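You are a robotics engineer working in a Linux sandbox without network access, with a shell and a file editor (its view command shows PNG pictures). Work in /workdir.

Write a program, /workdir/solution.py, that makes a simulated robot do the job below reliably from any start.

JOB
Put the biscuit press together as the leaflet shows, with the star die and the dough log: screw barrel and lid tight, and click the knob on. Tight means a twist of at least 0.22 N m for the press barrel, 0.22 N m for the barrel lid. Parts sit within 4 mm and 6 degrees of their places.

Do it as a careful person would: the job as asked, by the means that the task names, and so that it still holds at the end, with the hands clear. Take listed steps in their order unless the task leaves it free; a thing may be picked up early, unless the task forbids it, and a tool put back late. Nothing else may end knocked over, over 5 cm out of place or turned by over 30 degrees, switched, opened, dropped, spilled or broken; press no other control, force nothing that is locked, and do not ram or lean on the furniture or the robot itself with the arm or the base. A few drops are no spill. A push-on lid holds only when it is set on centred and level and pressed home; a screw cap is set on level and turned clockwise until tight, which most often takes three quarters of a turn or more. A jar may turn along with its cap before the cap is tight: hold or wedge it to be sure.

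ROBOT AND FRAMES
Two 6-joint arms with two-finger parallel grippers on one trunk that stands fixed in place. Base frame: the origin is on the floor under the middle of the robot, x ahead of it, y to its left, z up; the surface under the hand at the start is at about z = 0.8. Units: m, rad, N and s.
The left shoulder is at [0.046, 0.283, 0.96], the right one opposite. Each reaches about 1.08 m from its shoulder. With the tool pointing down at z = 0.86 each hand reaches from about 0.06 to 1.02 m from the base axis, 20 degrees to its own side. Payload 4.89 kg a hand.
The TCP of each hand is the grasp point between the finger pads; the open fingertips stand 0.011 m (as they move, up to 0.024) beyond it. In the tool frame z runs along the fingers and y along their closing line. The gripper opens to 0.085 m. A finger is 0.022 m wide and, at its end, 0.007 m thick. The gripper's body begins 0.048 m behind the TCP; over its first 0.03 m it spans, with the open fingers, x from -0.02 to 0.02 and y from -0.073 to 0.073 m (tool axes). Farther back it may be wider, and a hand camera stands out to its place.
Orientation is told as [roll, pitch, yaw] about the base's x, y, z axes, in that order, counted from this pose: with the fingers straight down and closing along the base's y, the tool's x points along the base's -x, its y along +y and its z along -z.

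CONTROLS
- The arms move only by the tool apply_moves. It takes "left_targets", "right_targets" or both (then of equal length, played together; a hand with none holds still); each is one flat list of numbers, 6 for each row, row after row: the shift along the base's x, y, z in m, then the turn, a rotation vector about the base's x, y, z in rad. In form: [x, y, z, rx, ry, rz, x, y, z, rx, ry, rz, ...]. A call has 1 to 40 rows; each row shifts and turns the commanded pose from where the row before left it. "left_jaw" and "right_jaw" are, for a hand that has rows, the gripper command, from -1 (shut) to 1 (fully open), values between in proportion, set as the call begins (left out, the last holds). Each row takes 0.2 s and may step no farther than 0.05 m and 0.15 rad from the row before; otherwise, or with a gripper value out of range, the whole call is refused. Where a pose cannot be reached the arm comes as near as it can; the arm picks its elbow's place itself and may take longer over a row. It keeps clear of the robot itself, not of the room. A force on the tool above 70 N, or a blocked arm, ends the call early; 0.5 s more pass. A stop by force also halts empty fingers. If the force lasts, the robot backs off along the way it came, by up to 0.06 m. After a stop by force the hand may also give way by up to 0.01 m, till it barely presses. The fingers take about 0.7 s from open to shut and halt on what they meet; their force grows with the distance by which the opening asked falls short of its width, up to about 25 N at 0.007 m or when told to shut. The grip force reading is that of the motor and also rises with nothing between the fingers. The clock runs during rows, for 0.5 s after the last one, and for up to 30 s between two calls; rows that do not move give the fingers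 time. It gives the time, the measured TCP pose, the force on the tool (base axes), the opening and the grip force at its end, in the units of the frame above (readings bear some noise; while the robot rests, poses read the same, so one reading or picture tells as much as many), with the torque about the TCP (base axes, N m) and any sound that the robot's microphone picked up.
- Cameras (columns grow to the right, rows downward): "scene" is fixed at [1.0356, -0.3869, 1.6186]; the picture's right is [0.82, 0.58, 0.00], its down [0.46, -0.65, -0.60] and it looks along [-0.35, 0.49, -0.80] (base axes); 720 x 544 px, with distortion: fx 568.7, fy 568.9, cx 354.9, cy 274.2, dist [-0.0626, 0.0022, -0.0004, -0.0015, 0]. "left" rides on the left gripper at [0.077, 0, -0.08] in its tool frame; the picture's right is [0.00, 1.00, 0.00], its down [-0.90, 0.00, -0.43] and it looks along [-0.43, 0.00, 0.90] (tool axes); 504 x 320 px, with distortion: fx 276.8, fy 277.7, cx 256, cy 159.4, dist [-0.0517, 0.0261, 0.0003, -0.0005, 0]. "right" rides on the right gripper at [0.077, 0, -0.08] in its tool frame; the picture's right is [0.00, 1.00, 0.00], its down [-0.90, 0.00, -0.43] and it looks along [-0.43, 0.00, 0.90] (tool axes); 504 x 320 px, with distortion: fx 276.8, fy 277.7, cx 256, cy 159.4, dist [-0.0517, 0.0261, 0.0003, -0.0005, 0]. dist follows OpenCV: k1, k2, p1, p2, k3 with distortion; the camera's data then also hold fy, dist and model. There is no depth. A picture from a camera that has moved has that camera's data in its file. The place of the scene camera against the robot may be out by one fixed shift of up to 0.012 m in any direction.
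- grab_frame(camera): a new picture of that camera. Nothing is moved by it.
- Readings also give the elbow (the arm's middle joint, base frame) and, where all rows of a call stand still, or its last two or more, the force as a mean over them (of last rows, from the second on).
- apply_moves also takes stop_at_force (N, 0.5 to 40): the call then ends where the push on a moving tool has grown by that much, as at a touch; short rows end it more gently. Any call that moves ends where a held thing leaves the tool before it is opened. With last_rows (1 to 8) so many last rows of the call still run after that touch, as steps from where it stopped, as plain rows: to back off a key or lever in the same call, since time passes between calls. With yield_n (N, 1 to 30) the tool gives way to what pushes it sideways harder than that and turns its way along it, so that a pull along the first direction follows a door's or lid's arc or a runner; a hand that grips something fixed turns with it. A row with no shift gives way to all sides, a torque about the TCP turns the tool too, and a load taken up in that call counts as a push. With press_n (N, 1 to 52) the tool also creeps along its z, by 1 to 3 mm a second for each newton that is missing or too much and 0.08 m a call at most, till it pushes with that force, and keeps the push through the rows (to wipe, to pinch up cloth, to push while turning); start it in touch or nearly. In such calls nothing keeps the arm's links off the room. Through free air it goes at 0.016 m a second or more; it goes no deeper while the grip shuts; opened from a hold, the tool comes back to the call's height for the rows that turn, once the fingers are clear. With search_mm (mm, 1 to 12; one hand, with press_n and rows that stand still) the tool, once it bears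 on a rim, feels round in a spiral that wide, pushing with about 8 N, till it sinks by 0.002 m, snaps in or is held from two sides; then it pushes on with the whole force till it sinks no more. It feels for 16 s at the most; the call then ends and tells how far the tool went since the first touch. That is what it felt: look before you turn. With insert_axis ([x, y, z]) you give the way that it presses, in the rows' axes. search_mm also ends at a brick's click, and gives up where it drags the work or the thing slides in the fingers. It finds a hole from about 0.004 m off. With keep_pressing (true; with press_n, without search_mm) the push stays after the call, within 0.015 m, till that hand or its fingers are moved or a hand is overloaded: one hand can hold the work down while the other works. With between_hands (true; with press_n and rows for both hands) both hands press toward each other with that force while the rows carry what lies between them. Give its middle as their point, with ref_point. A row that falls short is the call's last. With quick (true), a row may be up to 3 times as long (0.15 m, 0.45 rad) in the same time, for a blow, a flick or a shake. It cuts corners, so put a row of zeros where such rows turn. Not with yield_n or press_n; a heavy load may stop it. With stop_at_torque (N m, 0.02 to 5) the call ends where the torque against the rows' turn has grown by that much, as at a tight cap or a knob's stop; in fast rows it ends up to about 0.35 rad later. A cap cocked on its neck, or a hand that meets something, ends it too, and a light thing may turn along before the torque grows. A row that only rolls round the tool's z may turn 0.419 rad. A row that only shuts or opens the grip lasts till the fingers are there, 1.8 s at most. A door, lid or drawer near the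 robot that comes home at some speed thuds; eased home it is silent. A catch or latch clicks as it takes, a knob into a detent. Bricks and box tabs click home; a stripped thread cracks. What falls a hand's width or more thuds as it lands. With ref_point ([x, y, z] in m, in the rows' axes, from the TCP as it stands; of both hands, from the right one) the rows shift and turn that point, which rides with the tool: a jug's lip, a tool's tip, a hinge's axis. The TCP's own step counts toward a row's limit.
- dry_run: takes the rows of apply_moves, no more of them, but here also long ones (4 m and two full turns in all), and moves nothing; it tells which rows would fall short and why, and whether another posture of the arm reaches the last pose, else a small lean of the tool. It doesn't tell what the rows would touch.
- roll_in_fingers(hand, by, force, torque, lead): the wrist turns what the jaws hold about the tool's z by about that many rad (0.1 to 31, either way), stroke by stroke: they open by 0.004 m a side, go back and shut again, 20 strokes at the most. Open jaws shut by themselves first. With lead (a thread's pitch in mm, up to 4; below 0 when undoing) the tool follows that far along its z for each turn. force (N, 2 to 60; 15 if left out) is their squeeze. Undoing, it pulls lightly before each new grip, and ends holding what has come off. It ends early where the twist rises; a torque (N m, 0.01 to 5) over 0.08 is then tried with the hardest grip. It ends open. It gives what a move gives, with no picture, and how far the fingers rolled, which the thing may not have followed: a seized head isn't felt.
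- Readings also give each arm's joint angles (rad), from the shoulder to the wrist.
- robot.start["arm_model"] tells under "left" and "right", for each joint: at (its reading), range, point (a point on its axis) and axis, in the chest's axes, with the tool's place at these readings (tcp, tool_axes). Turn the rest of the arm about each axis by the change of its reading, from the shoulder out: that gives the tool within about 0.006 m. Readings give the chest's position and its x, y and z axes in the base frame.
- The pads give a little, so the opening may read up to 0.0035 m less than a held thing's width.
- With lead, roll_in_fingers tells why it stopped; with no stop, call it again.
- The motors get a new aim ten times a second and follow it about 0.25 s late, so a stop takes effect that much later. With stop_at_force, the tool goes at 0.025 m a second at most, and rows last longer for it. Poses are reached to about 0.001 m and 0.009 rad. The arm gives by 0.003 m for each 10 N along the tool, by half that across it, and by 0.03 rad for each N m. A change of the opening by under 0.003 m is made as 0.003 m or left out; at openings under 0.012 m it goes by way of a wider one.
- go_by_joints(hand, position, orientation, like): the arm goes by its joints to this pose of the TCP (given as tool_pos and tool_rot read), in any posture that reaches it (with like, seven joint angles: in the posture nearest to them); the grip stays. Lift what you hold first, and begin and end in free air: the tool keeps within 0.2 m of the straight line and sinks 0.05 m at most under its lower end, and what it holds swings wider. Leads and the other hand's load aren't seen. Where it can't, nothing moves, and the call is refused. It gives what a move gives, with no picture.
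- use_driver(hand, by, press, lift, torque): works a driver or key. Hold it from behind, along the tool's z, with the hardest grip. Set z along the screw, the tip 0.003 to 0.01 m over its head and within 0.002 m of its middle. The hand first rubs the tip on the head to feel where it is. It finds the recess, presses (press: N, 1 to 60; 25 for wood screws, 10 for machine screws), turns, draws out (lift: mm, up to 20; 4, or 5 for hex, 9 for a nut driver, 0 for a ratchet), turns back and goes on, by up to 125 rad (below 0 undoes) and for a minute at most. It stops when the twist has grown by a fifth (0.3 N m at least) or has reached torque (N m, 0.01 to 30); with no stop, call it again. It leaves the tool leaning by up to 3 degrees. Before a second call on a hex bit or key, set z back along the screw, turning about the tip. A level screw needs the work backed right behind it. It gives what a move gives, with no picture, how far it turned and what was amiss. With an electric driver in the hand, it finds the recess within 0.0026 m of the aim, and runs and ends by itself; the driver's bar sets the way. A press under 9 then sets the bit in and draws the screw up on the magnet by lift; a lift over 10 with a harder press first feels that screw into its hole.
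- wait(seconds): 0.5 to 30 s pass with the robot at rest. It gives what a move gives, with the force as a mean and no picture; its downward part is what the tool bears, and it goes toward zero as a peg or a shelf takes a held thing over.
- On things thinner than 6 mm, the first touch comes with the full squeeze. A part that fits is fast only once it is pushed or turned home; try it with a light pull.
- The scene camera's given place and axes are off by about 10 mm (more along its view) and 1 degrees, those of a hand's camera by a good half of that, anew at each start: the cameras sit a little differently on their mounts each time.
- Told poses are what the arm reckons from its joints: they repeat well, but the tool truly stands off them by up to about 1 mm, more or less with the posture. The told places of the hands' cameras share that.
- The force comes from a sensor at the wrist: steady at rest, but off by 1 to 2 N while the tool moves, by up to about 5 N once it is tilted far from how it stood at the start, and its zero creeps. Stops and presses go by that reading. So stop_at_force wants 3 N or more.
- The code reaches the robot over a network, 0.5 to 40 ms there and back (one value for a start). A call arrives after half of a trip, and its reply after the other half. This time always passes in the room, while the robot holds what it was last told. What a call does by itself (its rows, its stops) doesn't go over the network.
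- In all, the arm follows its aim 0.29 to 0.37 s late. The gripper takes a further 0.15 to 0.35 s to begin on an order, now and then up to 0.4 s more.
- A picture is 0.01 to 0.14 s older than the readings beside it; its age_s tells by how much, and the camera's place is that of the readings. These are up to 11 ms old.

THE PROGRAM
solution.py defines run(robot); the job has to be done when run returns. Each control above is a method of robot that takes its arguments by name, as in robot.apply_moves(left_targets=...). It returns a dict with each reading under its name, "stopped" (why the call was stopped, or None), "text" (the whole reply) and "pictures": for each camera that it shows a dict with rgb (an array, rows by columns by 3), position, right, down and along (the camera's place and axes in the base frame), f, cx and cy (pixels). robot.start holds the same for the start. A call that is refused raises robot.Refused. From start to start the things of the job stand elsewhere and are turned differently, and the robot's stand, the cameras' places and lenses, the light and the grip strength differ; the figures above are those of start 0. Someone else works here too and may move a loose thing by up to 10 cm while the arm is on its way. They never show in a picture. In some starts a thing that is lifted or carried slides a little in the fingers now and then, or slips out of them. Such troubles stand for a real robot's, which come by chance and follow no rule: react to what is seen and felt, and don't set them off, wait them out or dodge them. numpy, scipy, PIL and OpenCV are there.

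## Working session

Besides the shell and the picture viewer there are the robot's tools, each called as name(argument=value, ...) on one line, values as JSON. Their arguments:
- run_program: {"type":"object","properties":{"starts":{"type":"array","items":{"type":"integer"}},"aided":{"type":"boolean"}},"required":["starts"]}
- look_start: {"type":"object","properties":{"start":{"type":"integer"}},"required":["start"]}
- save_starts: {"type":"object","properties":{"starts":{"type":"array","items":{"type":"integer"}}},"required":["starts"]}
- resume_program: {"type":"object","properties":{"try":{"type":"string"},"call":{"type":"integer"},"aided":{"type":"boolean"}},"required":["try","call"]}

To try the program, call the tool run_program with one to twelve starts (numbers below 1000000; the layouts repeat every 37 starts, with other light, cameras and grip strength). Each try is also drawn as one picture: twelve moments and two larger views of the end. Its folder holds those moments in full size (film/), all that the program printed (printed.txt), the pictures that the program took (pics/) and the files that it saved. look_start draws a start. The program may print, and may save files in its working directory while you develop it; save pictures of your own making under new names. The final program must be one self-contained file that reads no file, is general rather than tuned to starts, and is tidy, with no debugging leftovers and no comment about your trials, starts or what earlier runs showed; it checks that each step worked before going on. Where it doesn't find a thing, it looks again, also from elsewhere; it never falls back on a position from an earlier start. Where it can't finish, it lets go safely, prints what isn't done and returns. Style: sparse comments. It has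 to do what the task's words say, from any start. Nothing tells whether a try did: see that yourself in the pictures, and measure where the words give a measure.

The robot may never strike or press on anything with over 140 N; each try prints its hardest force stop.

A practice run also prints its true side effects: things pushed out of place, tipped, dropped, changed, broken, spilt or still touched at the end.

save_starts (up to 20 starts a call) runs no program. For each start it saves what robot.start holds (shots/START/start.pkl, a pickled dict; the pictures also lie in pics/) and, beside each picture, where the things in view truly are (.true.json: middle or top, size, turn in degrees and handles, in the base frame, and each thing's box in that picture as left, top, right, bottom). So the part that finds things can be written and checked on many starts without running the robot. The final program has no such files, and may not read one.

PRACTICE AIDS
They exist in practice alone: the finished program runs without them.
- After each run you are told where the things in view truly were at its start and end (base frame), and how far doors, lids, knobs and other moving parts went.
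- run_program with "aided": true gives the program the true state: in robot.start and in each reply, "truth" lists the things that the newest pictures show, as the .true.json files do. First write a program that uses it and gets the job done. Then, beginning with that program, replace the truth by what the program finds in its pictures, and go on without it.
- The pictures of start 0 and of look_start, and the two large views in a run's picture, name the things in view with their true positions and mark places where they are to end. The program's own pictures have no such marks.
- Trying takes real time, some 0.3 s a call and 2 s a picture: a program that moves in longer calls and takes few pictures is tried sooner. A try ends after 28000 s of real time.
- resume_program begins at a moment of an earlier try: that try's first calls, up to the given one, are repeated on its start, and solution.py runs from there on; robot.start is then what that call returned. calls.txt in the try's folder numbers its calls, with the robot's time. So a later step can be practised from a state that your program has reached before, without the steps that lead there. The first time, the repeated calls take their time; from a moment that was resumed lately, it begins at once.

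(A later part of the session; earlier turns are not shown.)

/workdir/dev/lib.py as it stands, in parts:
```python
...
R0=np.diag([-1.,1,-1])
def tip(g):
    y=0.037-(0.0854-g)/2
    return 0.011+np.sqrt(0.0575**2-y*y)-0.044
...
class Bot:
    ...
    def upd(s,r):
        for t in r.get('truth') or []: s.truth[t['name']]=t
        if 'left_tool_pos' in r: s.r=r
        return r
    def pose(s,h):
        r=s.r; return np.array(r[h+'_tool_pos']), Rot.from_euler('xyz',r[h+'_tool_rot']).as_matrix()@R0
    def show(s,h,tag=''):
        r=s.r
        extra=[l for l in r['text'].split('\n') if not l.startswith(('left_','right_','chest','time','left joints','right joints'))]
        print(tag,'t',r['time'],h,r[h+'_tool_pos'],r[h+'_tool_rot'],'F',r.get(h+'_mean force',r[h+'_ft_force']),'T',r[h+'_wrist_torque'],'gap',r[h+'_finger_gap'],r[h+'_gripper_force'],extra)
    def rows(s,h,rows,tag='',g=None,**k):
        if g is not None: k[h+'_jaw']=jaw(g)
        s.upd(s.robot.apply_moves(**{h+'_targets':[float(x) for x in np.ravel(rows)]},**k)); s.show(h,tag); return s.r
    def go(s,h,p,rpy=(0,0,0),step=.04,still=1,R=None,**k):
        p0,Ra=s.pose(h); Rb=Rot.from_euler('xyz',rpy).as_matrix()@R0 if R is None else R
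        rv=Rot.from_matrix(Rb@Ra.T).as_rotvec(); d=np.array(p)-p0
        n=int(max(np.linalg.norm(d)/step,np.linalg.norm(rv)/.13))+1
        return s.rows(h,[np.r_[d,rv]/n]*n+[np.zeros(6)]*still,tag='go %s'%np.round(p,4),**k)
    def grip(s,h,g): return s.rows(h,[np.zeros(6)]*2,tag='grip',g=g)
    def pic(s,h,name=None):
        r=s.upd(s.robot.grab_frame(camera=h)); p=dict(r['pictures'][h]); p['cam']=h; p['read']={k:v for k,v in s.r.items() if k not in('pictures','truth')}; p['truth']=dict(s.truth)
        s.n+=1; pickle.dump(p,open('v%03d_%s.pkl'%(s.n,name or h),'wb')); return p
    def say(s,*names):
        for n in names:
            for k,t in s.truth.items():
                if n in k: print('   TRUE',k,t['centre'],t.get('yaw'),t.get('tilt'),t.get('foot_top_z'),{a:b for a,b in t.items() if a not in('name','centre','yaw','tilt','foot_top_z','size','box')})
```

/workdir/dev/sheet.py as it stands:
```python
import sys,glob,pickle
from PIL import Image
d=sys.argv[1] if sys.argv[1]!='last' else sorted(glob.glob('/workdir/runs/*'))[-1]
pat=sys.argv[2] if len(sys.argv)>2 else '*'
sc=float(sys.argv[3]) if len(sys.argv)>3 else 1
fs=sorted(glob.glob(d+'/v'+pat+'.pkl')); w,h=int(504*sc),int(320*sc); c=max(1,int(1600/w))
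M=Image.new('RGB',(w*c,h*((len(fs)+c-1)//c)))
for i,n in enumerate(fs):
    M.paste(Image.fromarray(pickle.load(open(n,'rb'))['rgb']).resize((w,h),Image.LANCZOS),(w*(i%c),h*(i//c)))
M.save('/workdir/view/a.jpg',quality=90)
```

```bash
cd /workdir; d=$(ls -d runs/* | tail -1); echo $d; grep -v "^go.*\[\]$" $d/log.txt | cut -c1-260; python3 dev/sheet.py last '*' .79
```

```text
runs/007_start0
grip t 110.4 left [0.6605, 0.0203, 0.9544] [0.002, 0.005, 0.497] F [0.03, -0.67, 0.12] T [0.05, -0.02, 0.0] gap 0.0488 24.1 []
 t 111.9 left [0.6607, 0.02, 0.9499] [0.005, -0.003, 0.101] F [0.4, -2.5, 10.0] T [0.02, -0.06, 0.07] gap 0.0488 24.1 []
   TRUE press barrel [0.66, 0.02, 0.918] 35.0 0 [0.874, 0.962] {}
   TRUE biscuit press stand [0.66, 0.02, 0.849] 90.0 0 [0.812, 0.887] {}
 t 113.4 left [0.6609, 0.0198, 0.9466] [0.005, -0.002, -0.286] F [-0.1, -2.4, 10.9] T [0.05, 0.03, 0.4] gap 0.0484 23.4 []
   TRUE press barrel [0.66, 0.02, 0.918] 20.0 0 [0.874, 0.962] {}
   TRUE biscuit press stand [0.66, 0.02, 0.849] 90.0 0 [0.812, 0.887] {}
 t 114.9 left [0.66, 0.02, 0.9413] [0.005, -0.005, -0.691] F [0.1, -2.1, 8.5] T [0.09, -0.02, 0.33] gap 0.048 22.9 []
   TRUE press barrel [0.66, 0.02, 0.918] 17.0 0 [0.874, 0.962] {}
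   TRUE biscuit press stand [0.66, 0.02, 0.849] 90.0 0 [0.812, 0.887] {}
 t 116.8 left [0.6601, 0.0199, 0.9341] [0.003, -0.004, -1.091] F [-3.0, -2.9, 9.9] T [0.02, -0.06, 0.35] gap 0.048 23.0 []
   TRUE press barrel [0.66, 0.02, 0.918] 17.0 0 [0.874, 0.962] {}
   TRUE biscuit press stand [0.66, 0.02, 0.849] 90.0 0 [0.812, 0.887] {}
 t 118.3 left [0.6602, 0.02, 0.9314] [0.002, 0.0, -1.367] F [-1.6, 0.0, 3.8] T [-0.02, 0.13, -0.39] gap 0.0484 23.8 ['stopped in row 4 (left hand): the torque grew by the amount asked; the commanded pose is now the measured one']
   TRUE press barrel [0.66, 0.02, 0.918] 20.0 0 [0.874, 0.962] {}
   TRUE biscuit press stand [0.66, 0.02, 0.849] 90.0 0 [0.812, 0.887] {}
 t 119.6 left [0.6602, 0.02, 0.9314] [0.002, 0.0, -1.362] F [-0.38, 1.0, 2.15] T [0.18, 0.09, -0.41] gap 0.0484 24.1 []
 t 121.1 left [0.6602, 0.02, 0.9314] [0.002, 0.0, -1.362] F [-0.15, -0.16, 3.14] T [0.08, 0.05, 0.21] gap 0.0484 23.8 []
   TRUE press barrel [0.66, 0.02, 0.918] 21.0 0 [0.874, 0.962] {}
   TRUE biscuit press stand [0.66, 0.02, 0.849] 90.0 0 [0.812, 0.887] {}
 t 122.6 left [0.6602, 0.02, 0.9316] [0.0, 0.0, -1.379] F [-0.13, -0.16, 3.5] T [0.05, 0.03, 0.27] gap 0.0484 23.2 []
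   TRUE press barrel [0.66, 0.02, 0.918] 21.0 0 [0.874, 0.962] {}
   TRUE biscuit press stand [0.66, 0.02, 0.849] 90.0 0 [0.812, 0.887] {}
grip t 124.2 left [0.6603, 0.0198, 0.9306] [0.0, 0.0, -1.388] F [-0.01, -0.34, 1.33] T [0.08, -0.02, 0.0] gap 0.07 0.0 []
grip t 136.6 right [0.8249, -0.104, 0.8681] [0.005, -0.005, 0.001] F [0.18, 0.11, 2.0] T [-0.06, 0.06, -0.01] gap 0.0228 18.6 []
   TRUE chilled dough log [0.66, 0.02, 0.999] -128.0 1 [0.974, 1.024] {}
   TRUE chilled dough log [0.66, 0.02, 0.948] -128.0 0 [0.923, 0.974] {}
grip t 146.7 right [0.6605, 0.0204, 0.9801] [0.0, -0.005, 0.001] F [0.03, 0.26, 0.07] T [-0.04, 0.02, 0.01] gap 0.0548 0.0 []
   TRUE chilled dough log [0.66, 0.018, 0.921] -131.0 0 [0.896, 0.946] {}
grip t 158.8 left [0.7729, 0.2023, 0.8869] [-0.004, 0.007, 0.0] F [0.09, -0.85, 1.03] T [0.14, 0.0, -0.01] gap 0.01 24.8 []
   TRUE press piston [0.66, 0.019, 1.022] 165.0 1 [0.985, 1.06] {}
go [0.66 0.02 1.  ] t 167.3 left [0.66, 0.0202, 1.0207] [0.0, -0.002, -1.567] F [0.3, -1.5, 0.3] T [0.22, 0.05, -0.02] gap 0.01 24.3 ["stopped in row 12 (left hand): the force on the tool changed by as much as was asked; the commanded pose now lies on the row'
   TRUE press piston [0.66, 0.02, 0.983] 165.0 0 [0.946, 1.021] {}
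grip t 169.3 left [0.6601, 0.0203, 1.0208] [0.0, -0.002, -1.567] F [0.31, -1.39, 0.5] T [0.18, 0.08, -0.02] gap 0.0296 0.1 []
   TRUE press piston [0.66, 0.02, 0.983] 165.0 0 [0.946, 1.021] {}
go [0.621 0.237 1.07 ] t 174.3 left [0.6391, 0.1391, 1.0699] [-0.005, 0.004, 2.976] F [0.0, -1.3, 0.5] T [0.2, 0.0, 0.0] gap 0.0724 0.1 ['left hand out of reach, approached as far as the arm can: row 15 (row 15: joint 6 at its end (1 is at the shoulder); short
go [0.621  0.237  0.8346] t 175.2 left [0.6382, 0.1388, 1.0687] [-0.005, 0.004, 2.976] F [0.4, -1.4, 0.5] T [0.2, 0.06, -0.01] gap 0.0724 0.2 ['left hand out of reach, approached as far as the arm can: row 1 (row 1: joint 6 at its end (1 is at the shoulder); s
grip t 177.2 left [0.6382, 0.1388, 1.0688] [-0.005, 0.004, 2.976] F [0.22, -1.38, 0.6] T [0.19, 0.03, 0.0] gap 0.0 13.4 []
go [0.621 0.237 1.06 ] t 178.1 left [0.6382, 0.1388, 1.0688] [-0.005, 0.004, 2.976] F [0.0, -1.3, 0.7] T [0.18, 0.02, -0.01] gap 0.0 13.7 ['left hand out of reach, approached as far as the arm can: row 1 (row 1: joint 6 at its end (1 is at the shoulder); short
go [0.66 0.07 1.06] t 179.0 left [0.6379, 0.1371, 1.0688] [-0.012, 0.01, 2.976] F [-0.4, -1.8, 0.4] T [0.27, -0.04, 0.0] gap 0.0 13.8 ['left hand out of reach, approached as far as the arm can: row 1 (row 1: joint 6 at its end (1 is at the shoulder); short by 
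   TRUE barrel lid [0.621, 0.237, 0.82] -97.0 0 [0.812, 0.829] {}
go [0.66 0.02 0.96] t 184.7 left [0.6602, 0.0197, 1.0438] [0.0, -0.002, -1.574] F [-0.4, -0.7, 1.6] T [0.1, -0.08, -0.01] gap 0.0 15.2 ["stopped in row 7 (left hand): the force on the tool changed by as much as was asked; the commanded pose now lies on the row
   TRUE barrel lid [0.621, 0.237, 0.82] -97.0 0 [0.812, 0.829] {}
   TRUE press piston [0.66, 0.02, 0.982] 165.0 0 [0.945, 1.02] {}
```

View /workdir/view/a.jpg

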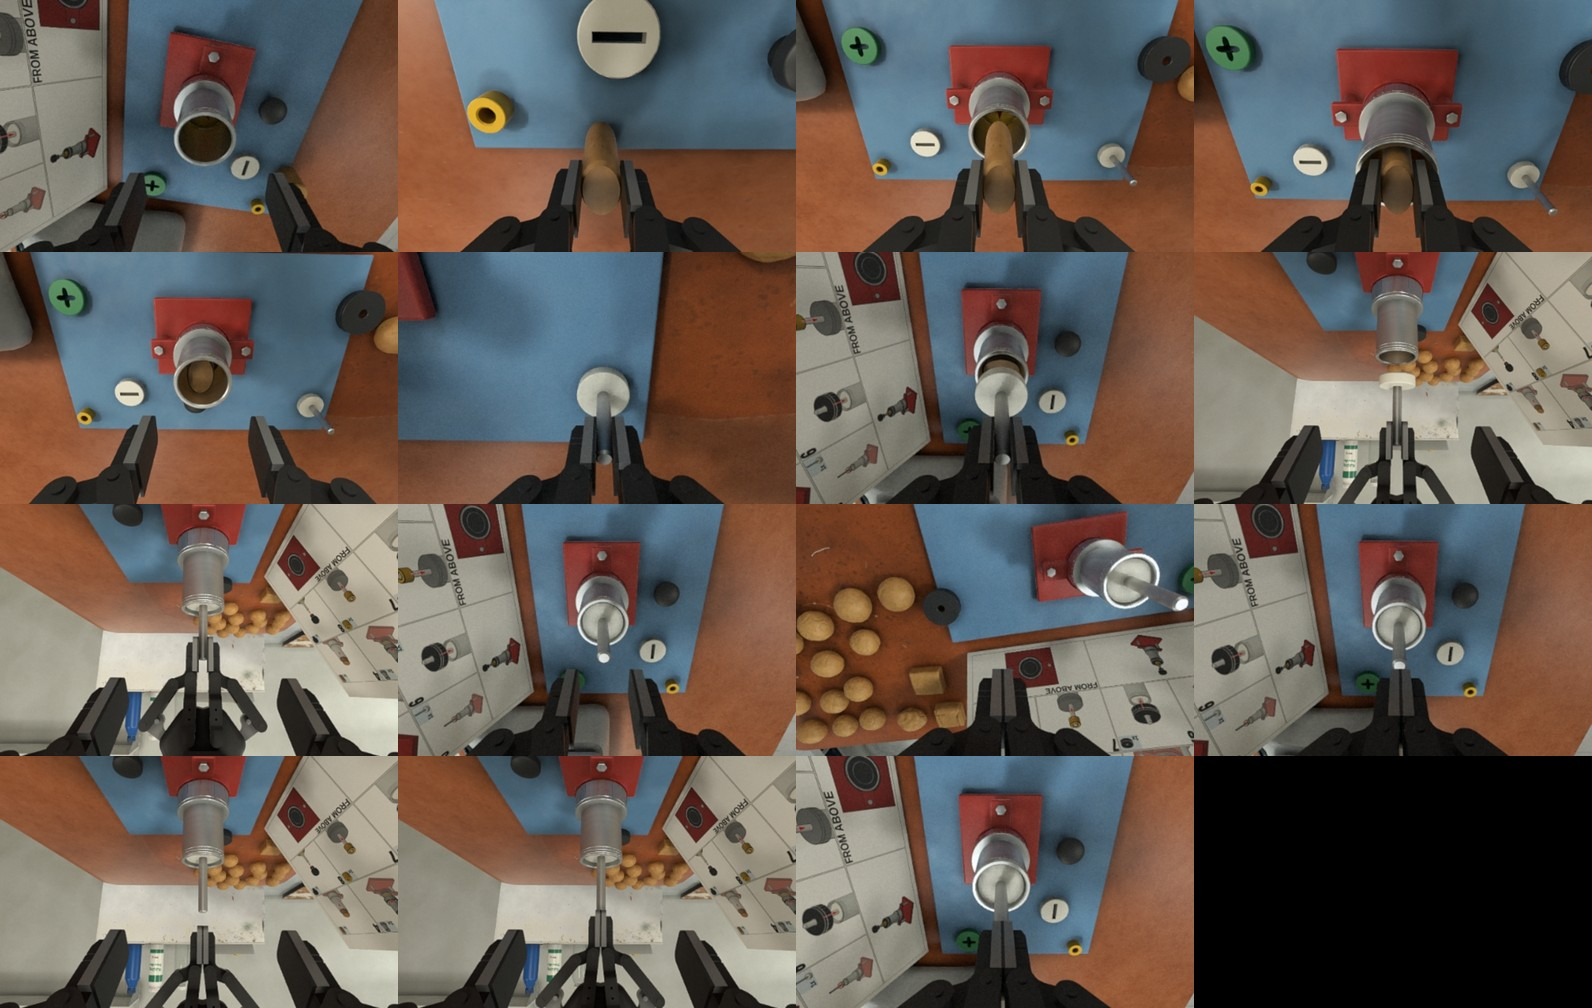

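```bash
cd /workdir; grep -n "" runs/007_start0/calls.txt | sed -n '66,74p'; cat > solution.py <<'E'
import sys; sys.path.insert(0,'/workdir/dev')
from lib import *
def run(robot):
    b=Bot(robot); Z=np.zeros(6)
    h='right'
    L=np.array([.825,-.104,0])
    b.go(h,L+[0,0,.95],g=.055); z=.862-.018+tip(.039); b.go(h,L+[0,0,z],step=.025)
    for g in (.039,.038,.037,.036,.035):
        b.grip(h,g); b.rows(h,[Z]*4); b.go(h,L+[0,0,z+.004]); b.say('log'); b.pic(h); b.go(h,L+[0,0,z]); b.grip(h,.048); b.pic(h)
E
```

```text
66:66 164.3 s apply_moves
67:67 164.3 s grab_frame
68:68 164.3 s grab_frame
69:69 167.3 s apply_moves
70:70 167.3 s grab_frame
71:71 169.3 s apply_moves
72:72 170.6 s apply_moves
73:73 170.6 s grab_frame
74:74 174.3 s apply_moves
```

run_program(starts=[0], aided=true)

```text
start 0: the program ran to its end; ended at 39 s after 37 calls; force stops 0; side effects: none; picture: runs/008_start0/film.png
truly, at the start (base frame, m): biscuit press stand middle [0.66, 0.02, 0.849], turned 90.0 degrees; star die middle [0.685, -0.16, 0.818], turned 90.0 degrees; chilled dough log middle [0.825, -0.104, 0.837], turned -128.0 degrees; press piston middle [0.773, 0.202, 0.849], turned -105.0 degrees; stop collar middle [0.796, -0.176, 0.82], turned 1.0 degrees; press barrel middle [0.615, 0.155, 0.856], turned 90.0 degrees; barrel lid middle [0.621, 0.237, 0.82], turned -97.0 degrees; press knob middle [0.758, 0.011, 0.826], turned 26.0 degrees; flower die middle [0.605, -0.16, 0.818], turned 90.0 degrees; ribbon die middle [0.75, -0.095, 0.818], turned 90.0 degrees; weighing scale middle [0.512, -0.4, 0.858], turned -90.0 degrees; press leaflet middle [0.425, 0.01, 0.933], turned 90.0 degrees; dough ball middle [0.653, 0.305, 0.82]; small blue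 board middle [0.69, 0.02, 0.806], turned 90.0 degrees; dough ball middle [0.647, 0.383, 0.82]; dough block middle [0.475, 0.309, 0.811]
truly, at the end (base frame, m): biscuit press stand middle [0.66, 0.02, 0.849], turned 90.0 degrees; star die middle [0.685, -0.16, 0.818], turned 90.0 degrees; chilled dough log middle [0.825, -0.105, 0.837], turned -128.0 degrees; press piston middle [0.773, 0.202, 0.849], turned -105.0 degrees; stop collar middle [0.796, -0.176, 0.82], turned 1.0 degrees; press barrel middle [0.615, 0.155, 0.856], turned 90.0 degrees; barrel lid middle [0.621, 0.237, 0.82], turned -97.0 degrees; press knob middle [0.758, 0.011, 0.826], turned 26.0 degrees; ribbon die middle [0.75, -0.095, 0.818], turned 90.0 degrees; small blue board middle [0.69, 0.02, 0.806], turned 90.0 degrees; flower die middle [0.605, -0.16, 0.818], turned 90.0 degrees; dough ball middle [0.653, 0.305, 0.82]; dough ball middle [0.647, 0.383, 0.82]; dough block middle [0.475, 0.309, 0.811]; dough ball middle [0.578, 0.393, 0.817]; press leaflet middle [0.425, 0.01, 0.933], turned 90.0 degrees
```

```bash
cd /workdir; d=$(ls -d runs/* | tail -1); echo $d; cat $d/log.txt | sed 's/right \[.*\] F/F/' | cut -c1-200; python3 - <<'E'
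import glob,pickle
from PIL import Image
d=sorted(glob.glob('/workdir/runs/*'))[-1]
fs=sorted(glob.glob(d+'/v*.pkl')); M=Image.new('RGB',(300*5,300*2))
for i,n in enumerate(fs): M.paste(Image.fromarray(pickle.load(open(n,'rb'))['rgb']).crop((181,140,331,290)).resize((300,300)),(300*(i//2),300*(i%2)))
M.save('/workdir/view/a.jpg',quality=90)
E
```

```text
runs/008_start0
go [ 0.825 -0.104  0.95 ] t 2.4 F [-0.1, 0.0, 1.1] T [0.01, -0.03, 0.0] gap 0.0552 0.1 []
go [ 0.825  -0.104   0.8668] t 4.1 F [0.4, 0.3, 0.2] T [-0.03, 0.04, -0.01] gap 0.0552 0.0 []
grip t 5.6 F [0.28, 0.19, 0.25] T [-0.02, 0.04, 0.0] gap 0.0392 0.3 []
 t 7.1 F [0.32, 0.21, 0.29] T [0.01, 0.04, -0.01] gap 0.0392 0.0 []
go [ 0.825  -0.104   0.8708] t 8.2 F [0.2, 0.1, 0.3] T [-0.06, 0.03, -0.02] gap 0.0392 0.4 []
   TRUE chilled dough log [0.825, -0.104, 0.837] -128.0 0 [0.812, 0.862] {}
go [ 0.825  -0.104   0.8668] t 9.4 F [0.5, 0.1, 0.3] T [-0.02, 0.07, 0.0] gap 0.0392 0.0 []
grip t 10.9 F [0.55, -0.03, 0.3] T [-0.01, 0.09, 0.0] gap 0.0484 0.0 []
grip t 12.4 F [0.53, -0.07, 0.3] T [-0.02, 0.06, 0.0] gap 0.0384 0.4 []
 t 14.0 F [0.52, -0.1, 0.34] T [0.01, 0.06, 0.0] gap 0.0388 0.4 []
go [ 0.825  -0.104   0.8708] t 15.1 F [0.1, 0.5, -0.2] T [-0.06, 0.02, -0.01] gap 0.0384 0.3 []
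   TRUE chilled dough log [0.826, -0.104, 0.837] -128.0 0 [0.812, 0.862] {}
go [ 0.825  -0.104   0.8668] t 16.2 F [0.1, 0.5, 1.2] T [-0.03, 0.0, 0.01] gap 0.0388 0.8 []
grip t 17.8 F [0.01, 0.26, 0.35] T [-0.03, 0.01, 0.01] gap 0.0488 0.1 []
grip t 19.3 F [-0.04, 0.28, 0.45] T [-0.02, -0.02, 0.01] gap 0.0372 0.6 []
 t 20.8 F [0.02, 0.28, 0.72] T [-0.04, -0.01, 0.01] gap 0.0372 0.7 []
go [ 0.825  -0.104   0.8708] t 21.9 F [0.2, 0.1, -0.8] T [-0.05, 0.03, 0.0] gap 0.0372 0.8 []
   TRUE chilled dough log [0.826, -0.104, 0.84] -128.0 0 [0.815, 0.865] {}
go [ 0.825  -0.104   0.8668] t 23.1 F [0.0, -0.1, -0.6] T [0.0, -0.02, 0.0] gap 0.0372 0.8 []
grip t 24.8 F [-0.01, 0.07, -0.22] T [-0.02, 0.0, -0.01] gap 0.048 0.0 []
grip t 26.4 F [-0.1, 0.06, 0.29] T [-0.04, -0.01, 0.0] gap 0.0368 1.8 []
 t 27.9 F [-0.11, 0.06, 0.67] T [-0.04, 0.0, 0.0] gap 0.0368 0.9 []
go [ 0.825  -0.104   0.8708] t 29.0 F [-0.2, 0.7, -1.0] T [-0.08, -0.05, -0.01] gap 0.0364 0.9 []
   TRUE chilled dough log [0.825, -0.105, 0.84] -128.0 0 [0.815, 0.865] {}
go [ 0.825  -0.104   0.8668] t 30.2 F [-0.2, 0.4, 1.5] T [-0.06, -0.02, -0.01] gap 0.0368 1.1 []
grip t 31.7 F [0.1, 0.65, 0.35] T [-0.13, 0.02, 0.0] gap 0.0488 0.1 []
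grip t 33.2 F [0.14, 0.77, 0.21] T [-0.11, 0.03, 0.0] gap 0.0356 1.8 []
 t 34.8 F [0.14, 0.8, 0.12] T [-0.14, 0.03, -0.01] gap 0.0356 1.7 []
go [ 0.825  -0.104   0.8708] t 35.9 F [-0.1, 0.8, -0.7] T [-0.11, -0.01, -0.01] gap 0.0356 2.0 []
   TRUE chilled dough log [0.826, -0.104, 0.841] -128.0 0 [0.816, 0.866] {}
go [ 0.825  -0.104   0.8668] t 37.0 F [0.0, 0.2, -0.2] T [-0.03, 0.0, 0.02] gap 0.0356 1.6 []
grip t 38.5 F [0.08, 0.07, 0.02] T [-0.02, 0.0, 0.02] gap 0.0484 0.1 []
```

View /workdir/view/a.jpg

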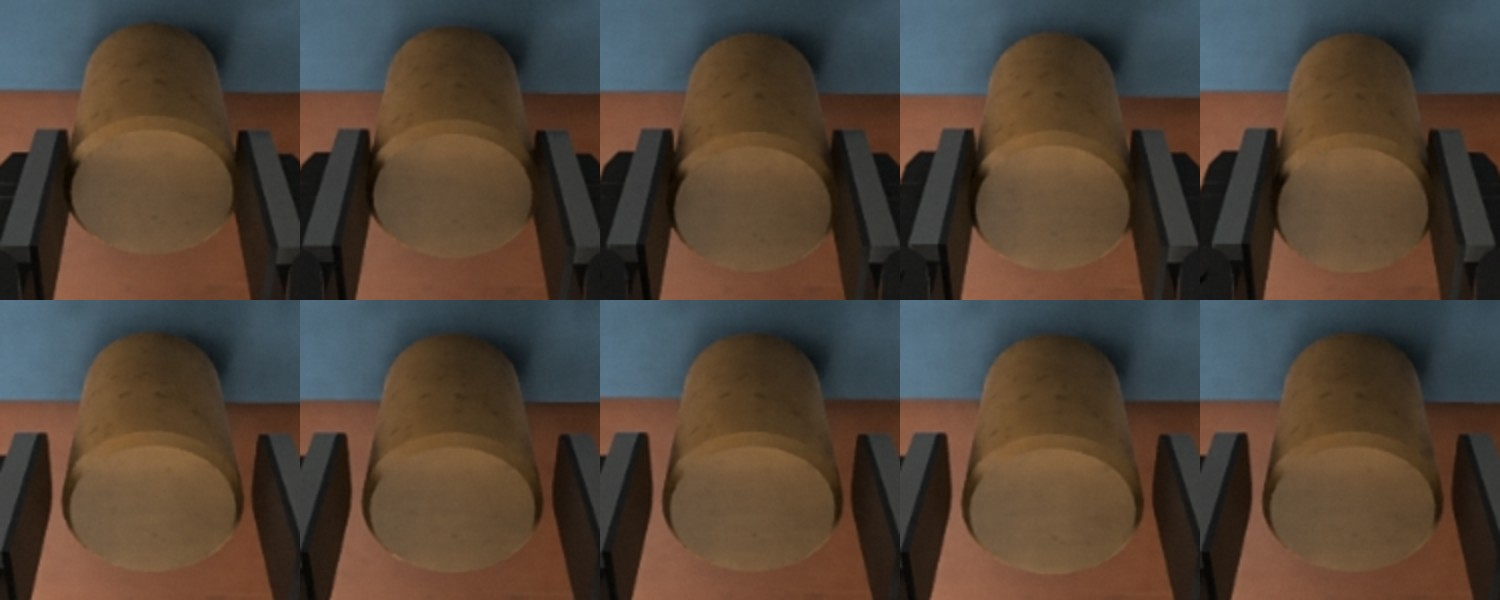

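```bash
cd /workdir; cat > solution.py <<'E'
import sys; sys.path.insert(0,'/workdir/dev')
from lib import *
def run(robot):
    b=Bot(robot); Z=np.zeros(6)
    b.upd(robot.wait(seconds=.5))
    S=np.array([.66,.02,0]); up=lambda z:S+[0,0,z]
    h='left'; Y=[0,0,-np.pi/2]
    b.go(h,[.66,.2,1.07],[0,0,0],g=.072);b.go(h,[.621,.237,1.07],[0,0,np.pi/2]); b.go(h,[.621,.237,.815+tip(.058)],[0,0,np.pi/2],step=.025); b.grip(h,0); b.pic(h)
    b.go(h,[.621,.237,1.06],[0,0,np.pi/2]); b.go(h,up(1.06)+[0,.05,0],[0,0,0]); b.go(h,up(1.06),Y); b.pic(h); b.pic('right'); b.say('lid')
    b.go(h,up(.96),Y,step=.004,stop_at_force=4); b.pic('right'); b.pic(h); b.say('lid','piston')
    b.upd(robot.roll_in_fingers(hand=h,by=20.0,force=25,torque=.3,lead=3)); b.show(h,'roll'); b.pic('right'); b.say('lid','barrel','stand','piston')
    b.upd(robot.roll_in_fingers(hand=h,by=2.0,force=25,torque=.3,lead=3)); b.show(h,'roll'); b.say('lid','barrel','stand','piston')
    p,R=b.pose(h); b.go(h,up(1.07),R=R); b.go(h,up(1.07)+[0,.1,0],[0,0,0]);b.go(h,[.796,-.1,1.07],[0,0,0],g=.05)
    b.go('right',[.66,-.3,1.15],[0,0,np.pi/2])
    b.go(h,[.758,.011,1.07],[0,0,0],g=.056); b.go(h,[.758,.011,.824+tip(.038)],step=.025); b.grip(h,0); b.pic(h); b.go(h,[.758,.011,1.1]); b.go(h,[.7,.2,1.1],Y)
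    h='right'
    b.go(h,[.796,-.176,1.0],g=.045); b.go(h,[.796,-.176,.815+tip(.024)],step=.025); b.grip(h,0); b.pic(h); b.go(h,[.796,-.176,1.07]); b.go(h,up(1.06)); b.pic(h); b.say('collar')
    b.go(h,up(1.0),step=.004,stop_at_force=4); b.pic(h); b.say('collar','piston'); b.grip(h,.045); b.go(h,up(1.07)); b.pic(h);b.say('collar','piston')
    Rv=Rot.from_euler('z',np.pi/2).as_matrix()@Rot.from_euler('y',-0.85).as_matrix()@R0
    b.go(h,[.70,-.15,1.1],[0,0,np.pi/2],g=.085); b.go(h,[.66,-.09,1.1],R=Rv)
    h='left'
    b.go(h,up(1.075),Y); b.pic(h); b.pic('right'); b.say('knob')
    b.go(h,up(1.0),Y,step=.003,stop_at_force=4); b.pic('right'); b.say('knob','piston')
    for f in (6,10,14,18,22):
        r=b.rows(h,[Z]*8,press_n=f); b.say('knob','piston')
        if 'click' in r['text']: break
    b.pic('right'); b.grip(h,.056); b.go(h,up(1.12),Y); b.pic(h); b.pic('right'); b.say('knob','piston')
E
```

```text
(no output)
```

resume_program(try="runs/007_start0", call=73, aided=true)

```text
start 0: the program ran to its end; ended at 340 s after 56 calls; force stops 0; side effects: bp dough broken; picture: runs/009_start0/film.png
truly, at the start (base frame, m): biscuit press stand middle [0.66, 0.02, 0.849], turned 90.0 degrees; star die middle [0.685, -0.16, 0.818], turned 90.0 degrees; chilled dough log middle [0.825, -0.104, 0.837], turned -128.0 degrees; press piston middle [0.773, 0.202, 0.849], turned -105.0 degrees; stop collar middle [0.796, -0.176, 0.82], turned 1.0 degrees; press barrel middle [0.615, 0.155, 0.856], turned 90.0 degrees; barrel lid middle [0.621, 0.237, 0.82], turned -97.0 degrees; press knob middle [0.758, 0.011, 0.826], turned 26.0 degrees; flower die middle [0.605, -0.16, 0.818], turned 90.0 degrees; ribbon die middle [0.75, -0.095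, 0.818], turned 90.0 degrees; weighing scale middle [0.512, -0.4, 0.858], turned -90.0 degrees; press leaflet middle [0.425, 0.01, 0.933], turned 90.0 degrees; dough ball middle [0.653, 0.305, 0.82]; small blue board middle [0.69, 0.02, 0.806], turned 90.0 degrees; dough ball middle [0.647, 0.383, 0.82]; dough block middle [0.475, 0.309, 0.811]
truly, at the end (base frame, m): biscuit press stand middle [0.66, 0.02, 0.849], turned 87.0 degrees; press piston middle [0.66, 0.019, 0.968], turned 164.0 degrees; stop collar middle [0.66, 0.02, 0.976], turned 3.0 degrees; press barrel middle [0.66, 0.02, 0.918], turned 19.0 degrees; barrel lid middle [0.66, 0.02, 0.959], turned 87.0 degrees; press knob middle [0.758, 0.011, 0.826], turned 26.0 degrees; flower die middle [0.605, -0.16, 0.818], turned 90.0 degrees; ribbon die middle [0.75, -0.095, 0.818], turned 90.0 degrees; small blue board middle [0.69, 0.02, 0.806], turned 90.0 degrees; press leaflet middle [0.425, 0.01, 0.933], turned 90.0 degrees; dough ball middle [0.653, 0.305, 0.82]; weighing scale middle [0.512, -0.4, 0.858], turned -90.0 degrees
```

```bash
cd /workdir; d=$(ls -d runs/* | tail -1); echo $d; grep -v "^go.*\[\]$" $d/log.txt | sed 's/the force on the tool changed.*//' | cut -c1-330; python3 dev/sheet.py last '*' .79
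```

```text
runs/009_start0
grip t 184.0 left [0.6213, 0.2372, 0.8351] [0.004, 0.002, 1.571] F [-0.08, -1.19, 1.59] T [0.18, -0.01, -0.02] gap 0.0576 24.5 []
   TRUE barrel lid [0.659, 0.02, 1.045] 83.0 0 [1.037, 1.054] {}
go [0.66 0.02 0.96] t 198.3 left [0.6602, 0.0199, 0.9797] [0.0, 0.002, -1.569] F [-0.2, -1.3, 1.7] T [0.16, -0.1, 0.01] gap 0.0576 24.5 ["stopped in row 23 (left hand): 
   TRUE barrel lid [0.66, 0.02, 0.965] 83.0 0 [0.957, 0.974] {}
   TRUE press piston [0.66, 0.02, 0.983] 165.0 0 [0.946, 1.021] {}
roll t 261.7 left [0.6599, 0.02, 0.9746] [0.007, -0.007, -0.536] F [-0.5, -0.78, 0.4] T [0.13, -0.09, -0.01] gap 0.0716 0.1 ['fingers rolled: 12.06', 'strokes: 6', 'stopped: the twist at the wrist rose to the torque asked for']
   TRUE barrel lid [0.66, 0.02, 0.959] 91.0 0 [0.951, 0.968] {}
   TRUE press barrel [0.66, 0.02, 0.918] 20.0 0 [0.874, 0.962] {}
   TRUE barrel lid [0.66, 0.02, 0.959] 91.0 0 [0.951, 0.968] {}
   TRUE biscuit press stand [0.66, 0.02, 0.849] 87.0 0 [0.812, 0.887] {}
   TRUE press piston [0.66, 0.019, 0.983] 163.0 0 [0.946, 1.021] {}
roll t 274.5 left [0.6599, 0.02, 0.9749] [0.006, -0.007, -0.569] F [-0.39, -1.35, 0.23] T [0.21, -0.05, -0.01] gap 0.072 0.1 ['fingers rolled: 0.0', 'strokes: 2', 'stopped: the twist at the wrist rose to the torque asked for']
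   TRUE barrel lid [0.66, 0.02, 0.959] 87.0 0 [0.951, 0.968] {}
   TRUE press barrel [0.66, 0.02, 0.918] 19.0 0 [0.874, 0.962] {}
   TRUE barrel lid [0.66, 0.02, 0.959] 87.0 0 [0.951, 0.968] {}
   TRUE biscuit press stand [0.66, 0.02, 0.849] 87.0 0 [0.812, 0.887] {}
   TRUE press piston [0.66, 0.019, 0.983] 163.0 0 [0.946, 1.021] {}
go [ 0.796 -0.1    1.07 ] t 279.9 left [0.7663, -0.0519, 1.0689] [-0.004, -0.002, 0.0] F [-0.2, -0.9, 0.9] T [0.13, -0.02, -0.03] gap 0.05 0.2 ['left hand out of reach, approached as far as the arm can: row 6 (row 6: joint 3 at its end (1 is at the shoulder); short by 0.019 m and 0.0 rad)']
grip t 288.4 left [0.7584, 0.0086, 0.8801] [-0.017, 0.058, -0.005] F [-19.59, 5.35, 60.66] T [0.21, 3.19, -0.3] gap 0.0 20.6 []
grip t 301.6 right [0.7961, -0.1761, 0.8391] [-0.004, 0.0, 0.005] F [-0.15, 0.51, 0.37] T [-0.07, -0.1, -0.01] gap 0.0228 24.9 []
   TRUE stop collar [0.659, 0.02, 1.041] 0.0 0 [1.033, 1.049] {}
   TRUE stop collar [0.66, 0.02, 0.98] 0.0 0 [0.972, 0.988] {}
   TRUE press piston [0.66, 0.02, 0.983] 164.0 0 [0.946, 1.021] {}
grip t 311.6 right [0.6596, 0.0201, 0.9994] [0.0, -0.001, -0.003] F [0.13, -0.11, -0.05] T [0.03, 0.03, -0.02] gap 0.0452 0.0 []
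   TRUE stop collar [0.66, 0.02, 0.976] 3.0 0 [0.968, 0.984] {}
   TRUE press piston [0.66, 0.02, 0.983] 164.0 0 [0.946, 1.021] {}
   TRUE press knob [0.758, 0.011, 0.826] 26.0 0 [0.812, 0.841] {}
go [0.66 0.02 1.  ] t 323.8 left [0.6605, 0.0199, 1.0444] [0.003, 0.0, -1.567] F [-0.3, -1.2, 0.9] T [0.15, -0.03, -0.01] gap 0.0 20.4 ["stopped in row 13 (left hand): 
   TRUE press knob [0.758, 0.011, 0.826] 26.0 0 [0.812, 0.841] {}
   TRUE press piston [0.66, 0.02, 0.983] 164.0 0 [0.946, 1.021] {}
 t 326.1 left [0.6601, 0.02, 1.04] [0.003, 0.0, -1.567] F [-0.37, -0.88, 3.38] T [0.1, -0.04, 0.01] gap 0.0 15.0 []
   TRUE press knob [0.758, 0.011, 0.826] 26.0 0 [0.812, 0.841] {}
   TRUE press piston [0.66, 0.02, 0.979] 164.0 0 [0.941, 1.016] {}
 t 328.5 left [0.6597, 0.0202, 1.0347] [0.005, -0.002, -1.567] F [-0.03, -1.07, 6.88] T [0.15, -0.02, 0.0] gap 0.0 15.1 []
   TRUE press knob [0.758, 0.011, 0.826] 26.0 0 [0.812, 0.841] {}
   TRUE press piston [0.66, 0.02, 0.973] 164.0 0 [0.936, 1.011] {}
 t 330.8 left [0.6597, 0.0201, 1.0308] [0.005, -0.002, -1.567] F [0.03, -1.05, 11.01] T [0.15, 0.01, -0.01] gap 0.0 15.8 []
   TRUE press knob [0.758, 0.011, 0.826] 26.0 0 [0.812, 0.841] {}
   TRUE press piston [0.66, 0.02, 0.97] 164.0 0 [0.932, 1.007] {}
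 t 333.1 left [0.6603, 0.0195, 1.0259] [0.007, -0.002, -1.567] F [-0.73, -0.74, 14.42] T [0.17, 0.03, -0.01] gap 0.0 15.1 []
   TRUE press knob [0.758, 0.011, 0.826] 26.0 0 [0.812, 0.841] {}
   TRUE press piston [0.66, 0.019, 0.965] 164.0 0 [0.927, 1.002] {}
 t 335.4 left [0.6601, 0.0196, 1.021] [0.009, -0.004, -1.567] F [-0.97, -0.79, 18.18] T [0.17, -0.03, -0.01] gap 0.0 15.1 []
   TRUE press knob [0.758, 0.011, 0.826] 26.0 0 [0.812, 0.841] {}
   TRUE press piston [0.66, 0.019, 0.96] 164.0 0 [0.922, 0.997] {}
grip t 338.8 left [0.6599, 0.0192, 1.0237] [0.005, -0.002, -1.567] F [-0.19, -0.85, 1.02] T [0.1, -0.03, -0.01] gap 0.0564 0.1 []
   TRUE press knob [0.758, 0.011, 0.826] 26.0 0 [0.812, 0.841] {}
   TRUE press piston [0.66, 0.019, 0.968] 164.0 0 [0.931, 1.006] {}
```

View /workdir/view/a.jpg

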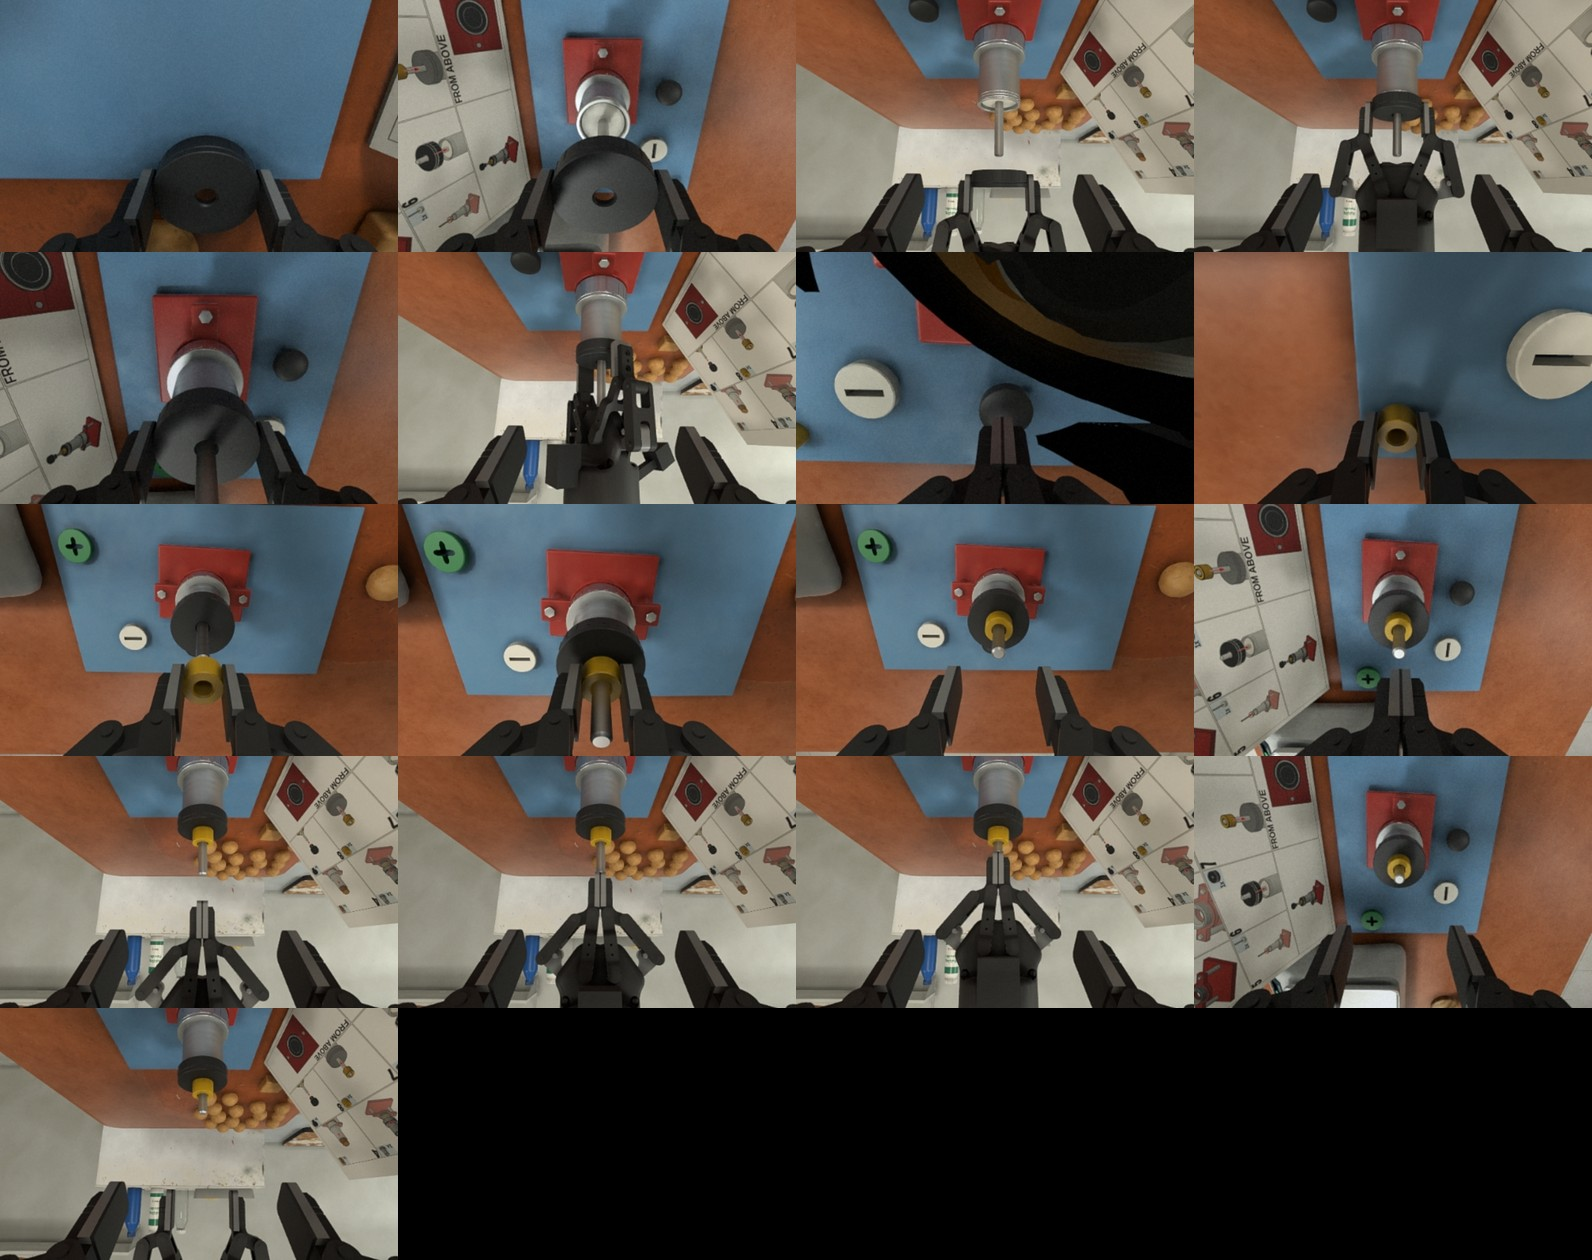

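```bash
cd /workdir; cat > solution.py <<'E'
import sys; sys.path.insert(0,'/workdir/dev')
from lib import *
def run(robot):
    b=Bot(robot); Z=np.zeros(6)
    b.upd(robot.wait(seconds=.5))
    S=np.array([.66,.02,0]); up=lambda z:S+[0,0,z]
    h='left'; Y=[0,0,-np.pi/2]
    b.go('right',[.66,-.25,1.1],[0,0,np.pi/2])
    b.upd(robot.roll_in_fingers(hand=h,by=3.0,force=25,torque=.3,lead=3)); b.show(h,'roll'); b.say('press barrel','stand')
    p,R=b.pose(h); b.go(h,up(1.03),R=R); b.go(h,[.7,.25,1.05])
    h='right'
    b.go(h,[.825,-.104,.95],g=.055); b.go(h,[.825,-.104,.862-.018+tip(.039)],step=.025); b.grip(h,.034)
    b.go(h,[.825,-.104,1.04]); b.go(h,up(1.03)); b.say('log')
    b.go(h,up(.98),step=.004,stop_at_force=4); b.say('log'); b.grip(h,.05); b.go(h,up(1.04)); b.pic(h); b.say('log')
    b.go(h,[.70,-.2,1.1],[0,0,0],g=.085)
    h='left'
    b.go(h,[.773,.202,.98],g=.04); b.go(h,[.773,.202,.887-.025+tip(.01)],step=.025); b.grip(h,0)
    b.go(h,[.773,.202,1.06]); b.go(h,up(1.06),Y)
    b.go(h,up(1.021),Y,step=.004,stop_at_force=4); b.grip(h,.03); b.go(h,up(1.07),Y); b.say('piston')
    b.go(h,[.66,.2,1.07],[0,0,0],g=.072);b.go(h,[.621,.237,1.07],[0,0,np.pi/2]); b.go(h,[.621,.237,.815+tip(.058)],[0,0,np.pi/2],step=.025); b.grip(h,0)
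    b.go(h,[.621,.237,1.06],[0,0,np.pi/2]); b.go(h,up(1.06)+[0,.05,0],[0,0,0]); b.go(h,up(1.06),Y)
    b.go(h,up(.96),Y,step=.004,stop_at_force=4)
    b.upd(robot.roll_in_fingers(hand=h,by=20.0,force=25,torque=.3,lead=3)); b.show(h,'roll'); b.say('lid','stand','piston')
    p,R=b.pose(h); b.go(h,up(1.07),R=R); b.go(h,up(1.07)+[0.1,.1,0],[0,0,0])
    b.go(h,[.758,.011,1.07],[0,0,-2.0],g=.056); b.go(h,[.758,.011,.824+tip(.038)],[0,0,-2.0],step=.025); b.grip(h,0); b.pic(h); b.go(h,[.758,.011,1.08],[0,0,-2.0]); b.go(h,[.7,.2,1.1],Y)
    h='right'
    b.go(h,[.796,-.176,1.0],g=.045); b.go(h,[.796,-.176,.815+tip(.024)],step=.025); b.grip(h,0); b.go(h,[.796,-.176,1.07]); b.go(h,up(1.06))
    b.go(h,up(1.0),step=.004,stop_at_force=4); b.grip(h,.045); b.go(h,up(1.07))
    Rv=Rot.from_euler('z',np.pi/2).as_matrix()@Rot.from_euler('y',-0.85).as_matrix()@R0
    b.go(h,[.70,-.15,1.1],[0,0,np.pi/2],g=.085); b.go(h,[.66,-.09,1.1],R=Rv)
    h='left'
    b.go(h,up(1.075),Y); b.pic(h); b.pic('right'); b.say('knob')
    b.go(h,up(1.0),Y,step=.003,stop_at_force=3); b.pic('right'); b.say('knob','piston')
    for f in range(14):
        r=b.rows(h,[[0,0,-.002,0,0,0],Z,Z,Z]); b.say('knob','piston')
        if 'click' in r['text']: break
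    b.pic('right'); b.grip(h,.056); b.go(h,up(1.12),Y); b.pic(h); b.pic('right'); b.say('knob','piston')
E
```

```text
(no output)
```

resume_program(try="runs/006_start0", call=30, aided=true)

```text
start 0: the program ran to its end; ended at 320 s after 74 calls; force stops 0; side effects: bp dough broken; picture: runs/010_start0/film.png
truly, at the start (base frame, m): biscuit press stand middle [0.66, 0.02, 0.849], turned 90.0 degrees; star die middle [0.685, -0.16, 0.818], turned 90.0 degrees; chilled dough log middle [0.825, -0.104, 0.837], turned -128.0 degrees; press piston middle [0.773, 0.202, 0.849], turned -105.0 degrees; stop collar middle [0.796, -0.176, 0.82], turned 1.0 degrees; press barrel middle [0.615, 0.155, 0.856], turned 90.0 degrees; barrel lid middle [0.621, 0.237, 0.82], turned -97.0 degrees; press knob middle [0.758, 0.011, 0.826], turned 26.0 degrees; flower die middle [0.605, -0.16, 0.818], turned 90.0 degrees; ribbon die middle [0.75, -0.095, 0.818], turned 90.0 degrees; weighing scale middle [0.512, -0.4, 0.858], turned -90.0 degrees; press leaflet middle [0.425, 0.01, 0.933], turned 90.0 degrees; dough ball middle [0.653, 0.305, 0.82]; small blue board middle [0.69, 0.02, 0.806], turned 90.0 degrees; dough ball middle [0.647, 0.383, 0.82]; dough block middle [0.475, 0.309, 0.811]
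truly, at the end (base frame, m): biscuit press stand middle [0.66, 0.02, 0.849], turned 89.0 degrees; press piston middle [0.661, 0.02, 0.973], turned 164.0 degrees; stop collar middle [0.66, 0.02, 0.976], turned -3.0 degrees; press barrel middle [0.66, 0.02, 0.918], turned 19.0 degrees; barrel lid middle [0.66, 0.02, 0.959], turned 21.0 degrees; press knob middle [0.661, 0.02, 1.015], turned 51.0 degrees; flower die middle [0.605, -0.16, 0.818], turned 90.0 degrees; ribbon die middle [0.75, -0.095, 0.818], turned 90.0 degrees; small blue board middle [0.69, 0.02, 0.806], turned 90.0 degrees; press leaflet middle [0.425, 0.01, 0.933], turned 90.0 degrees; dough ball middle [0.653, 0.305, 0.82]; weighing scale middle [0.512, -0.4, 0.858], turned -90.0 degrees
```

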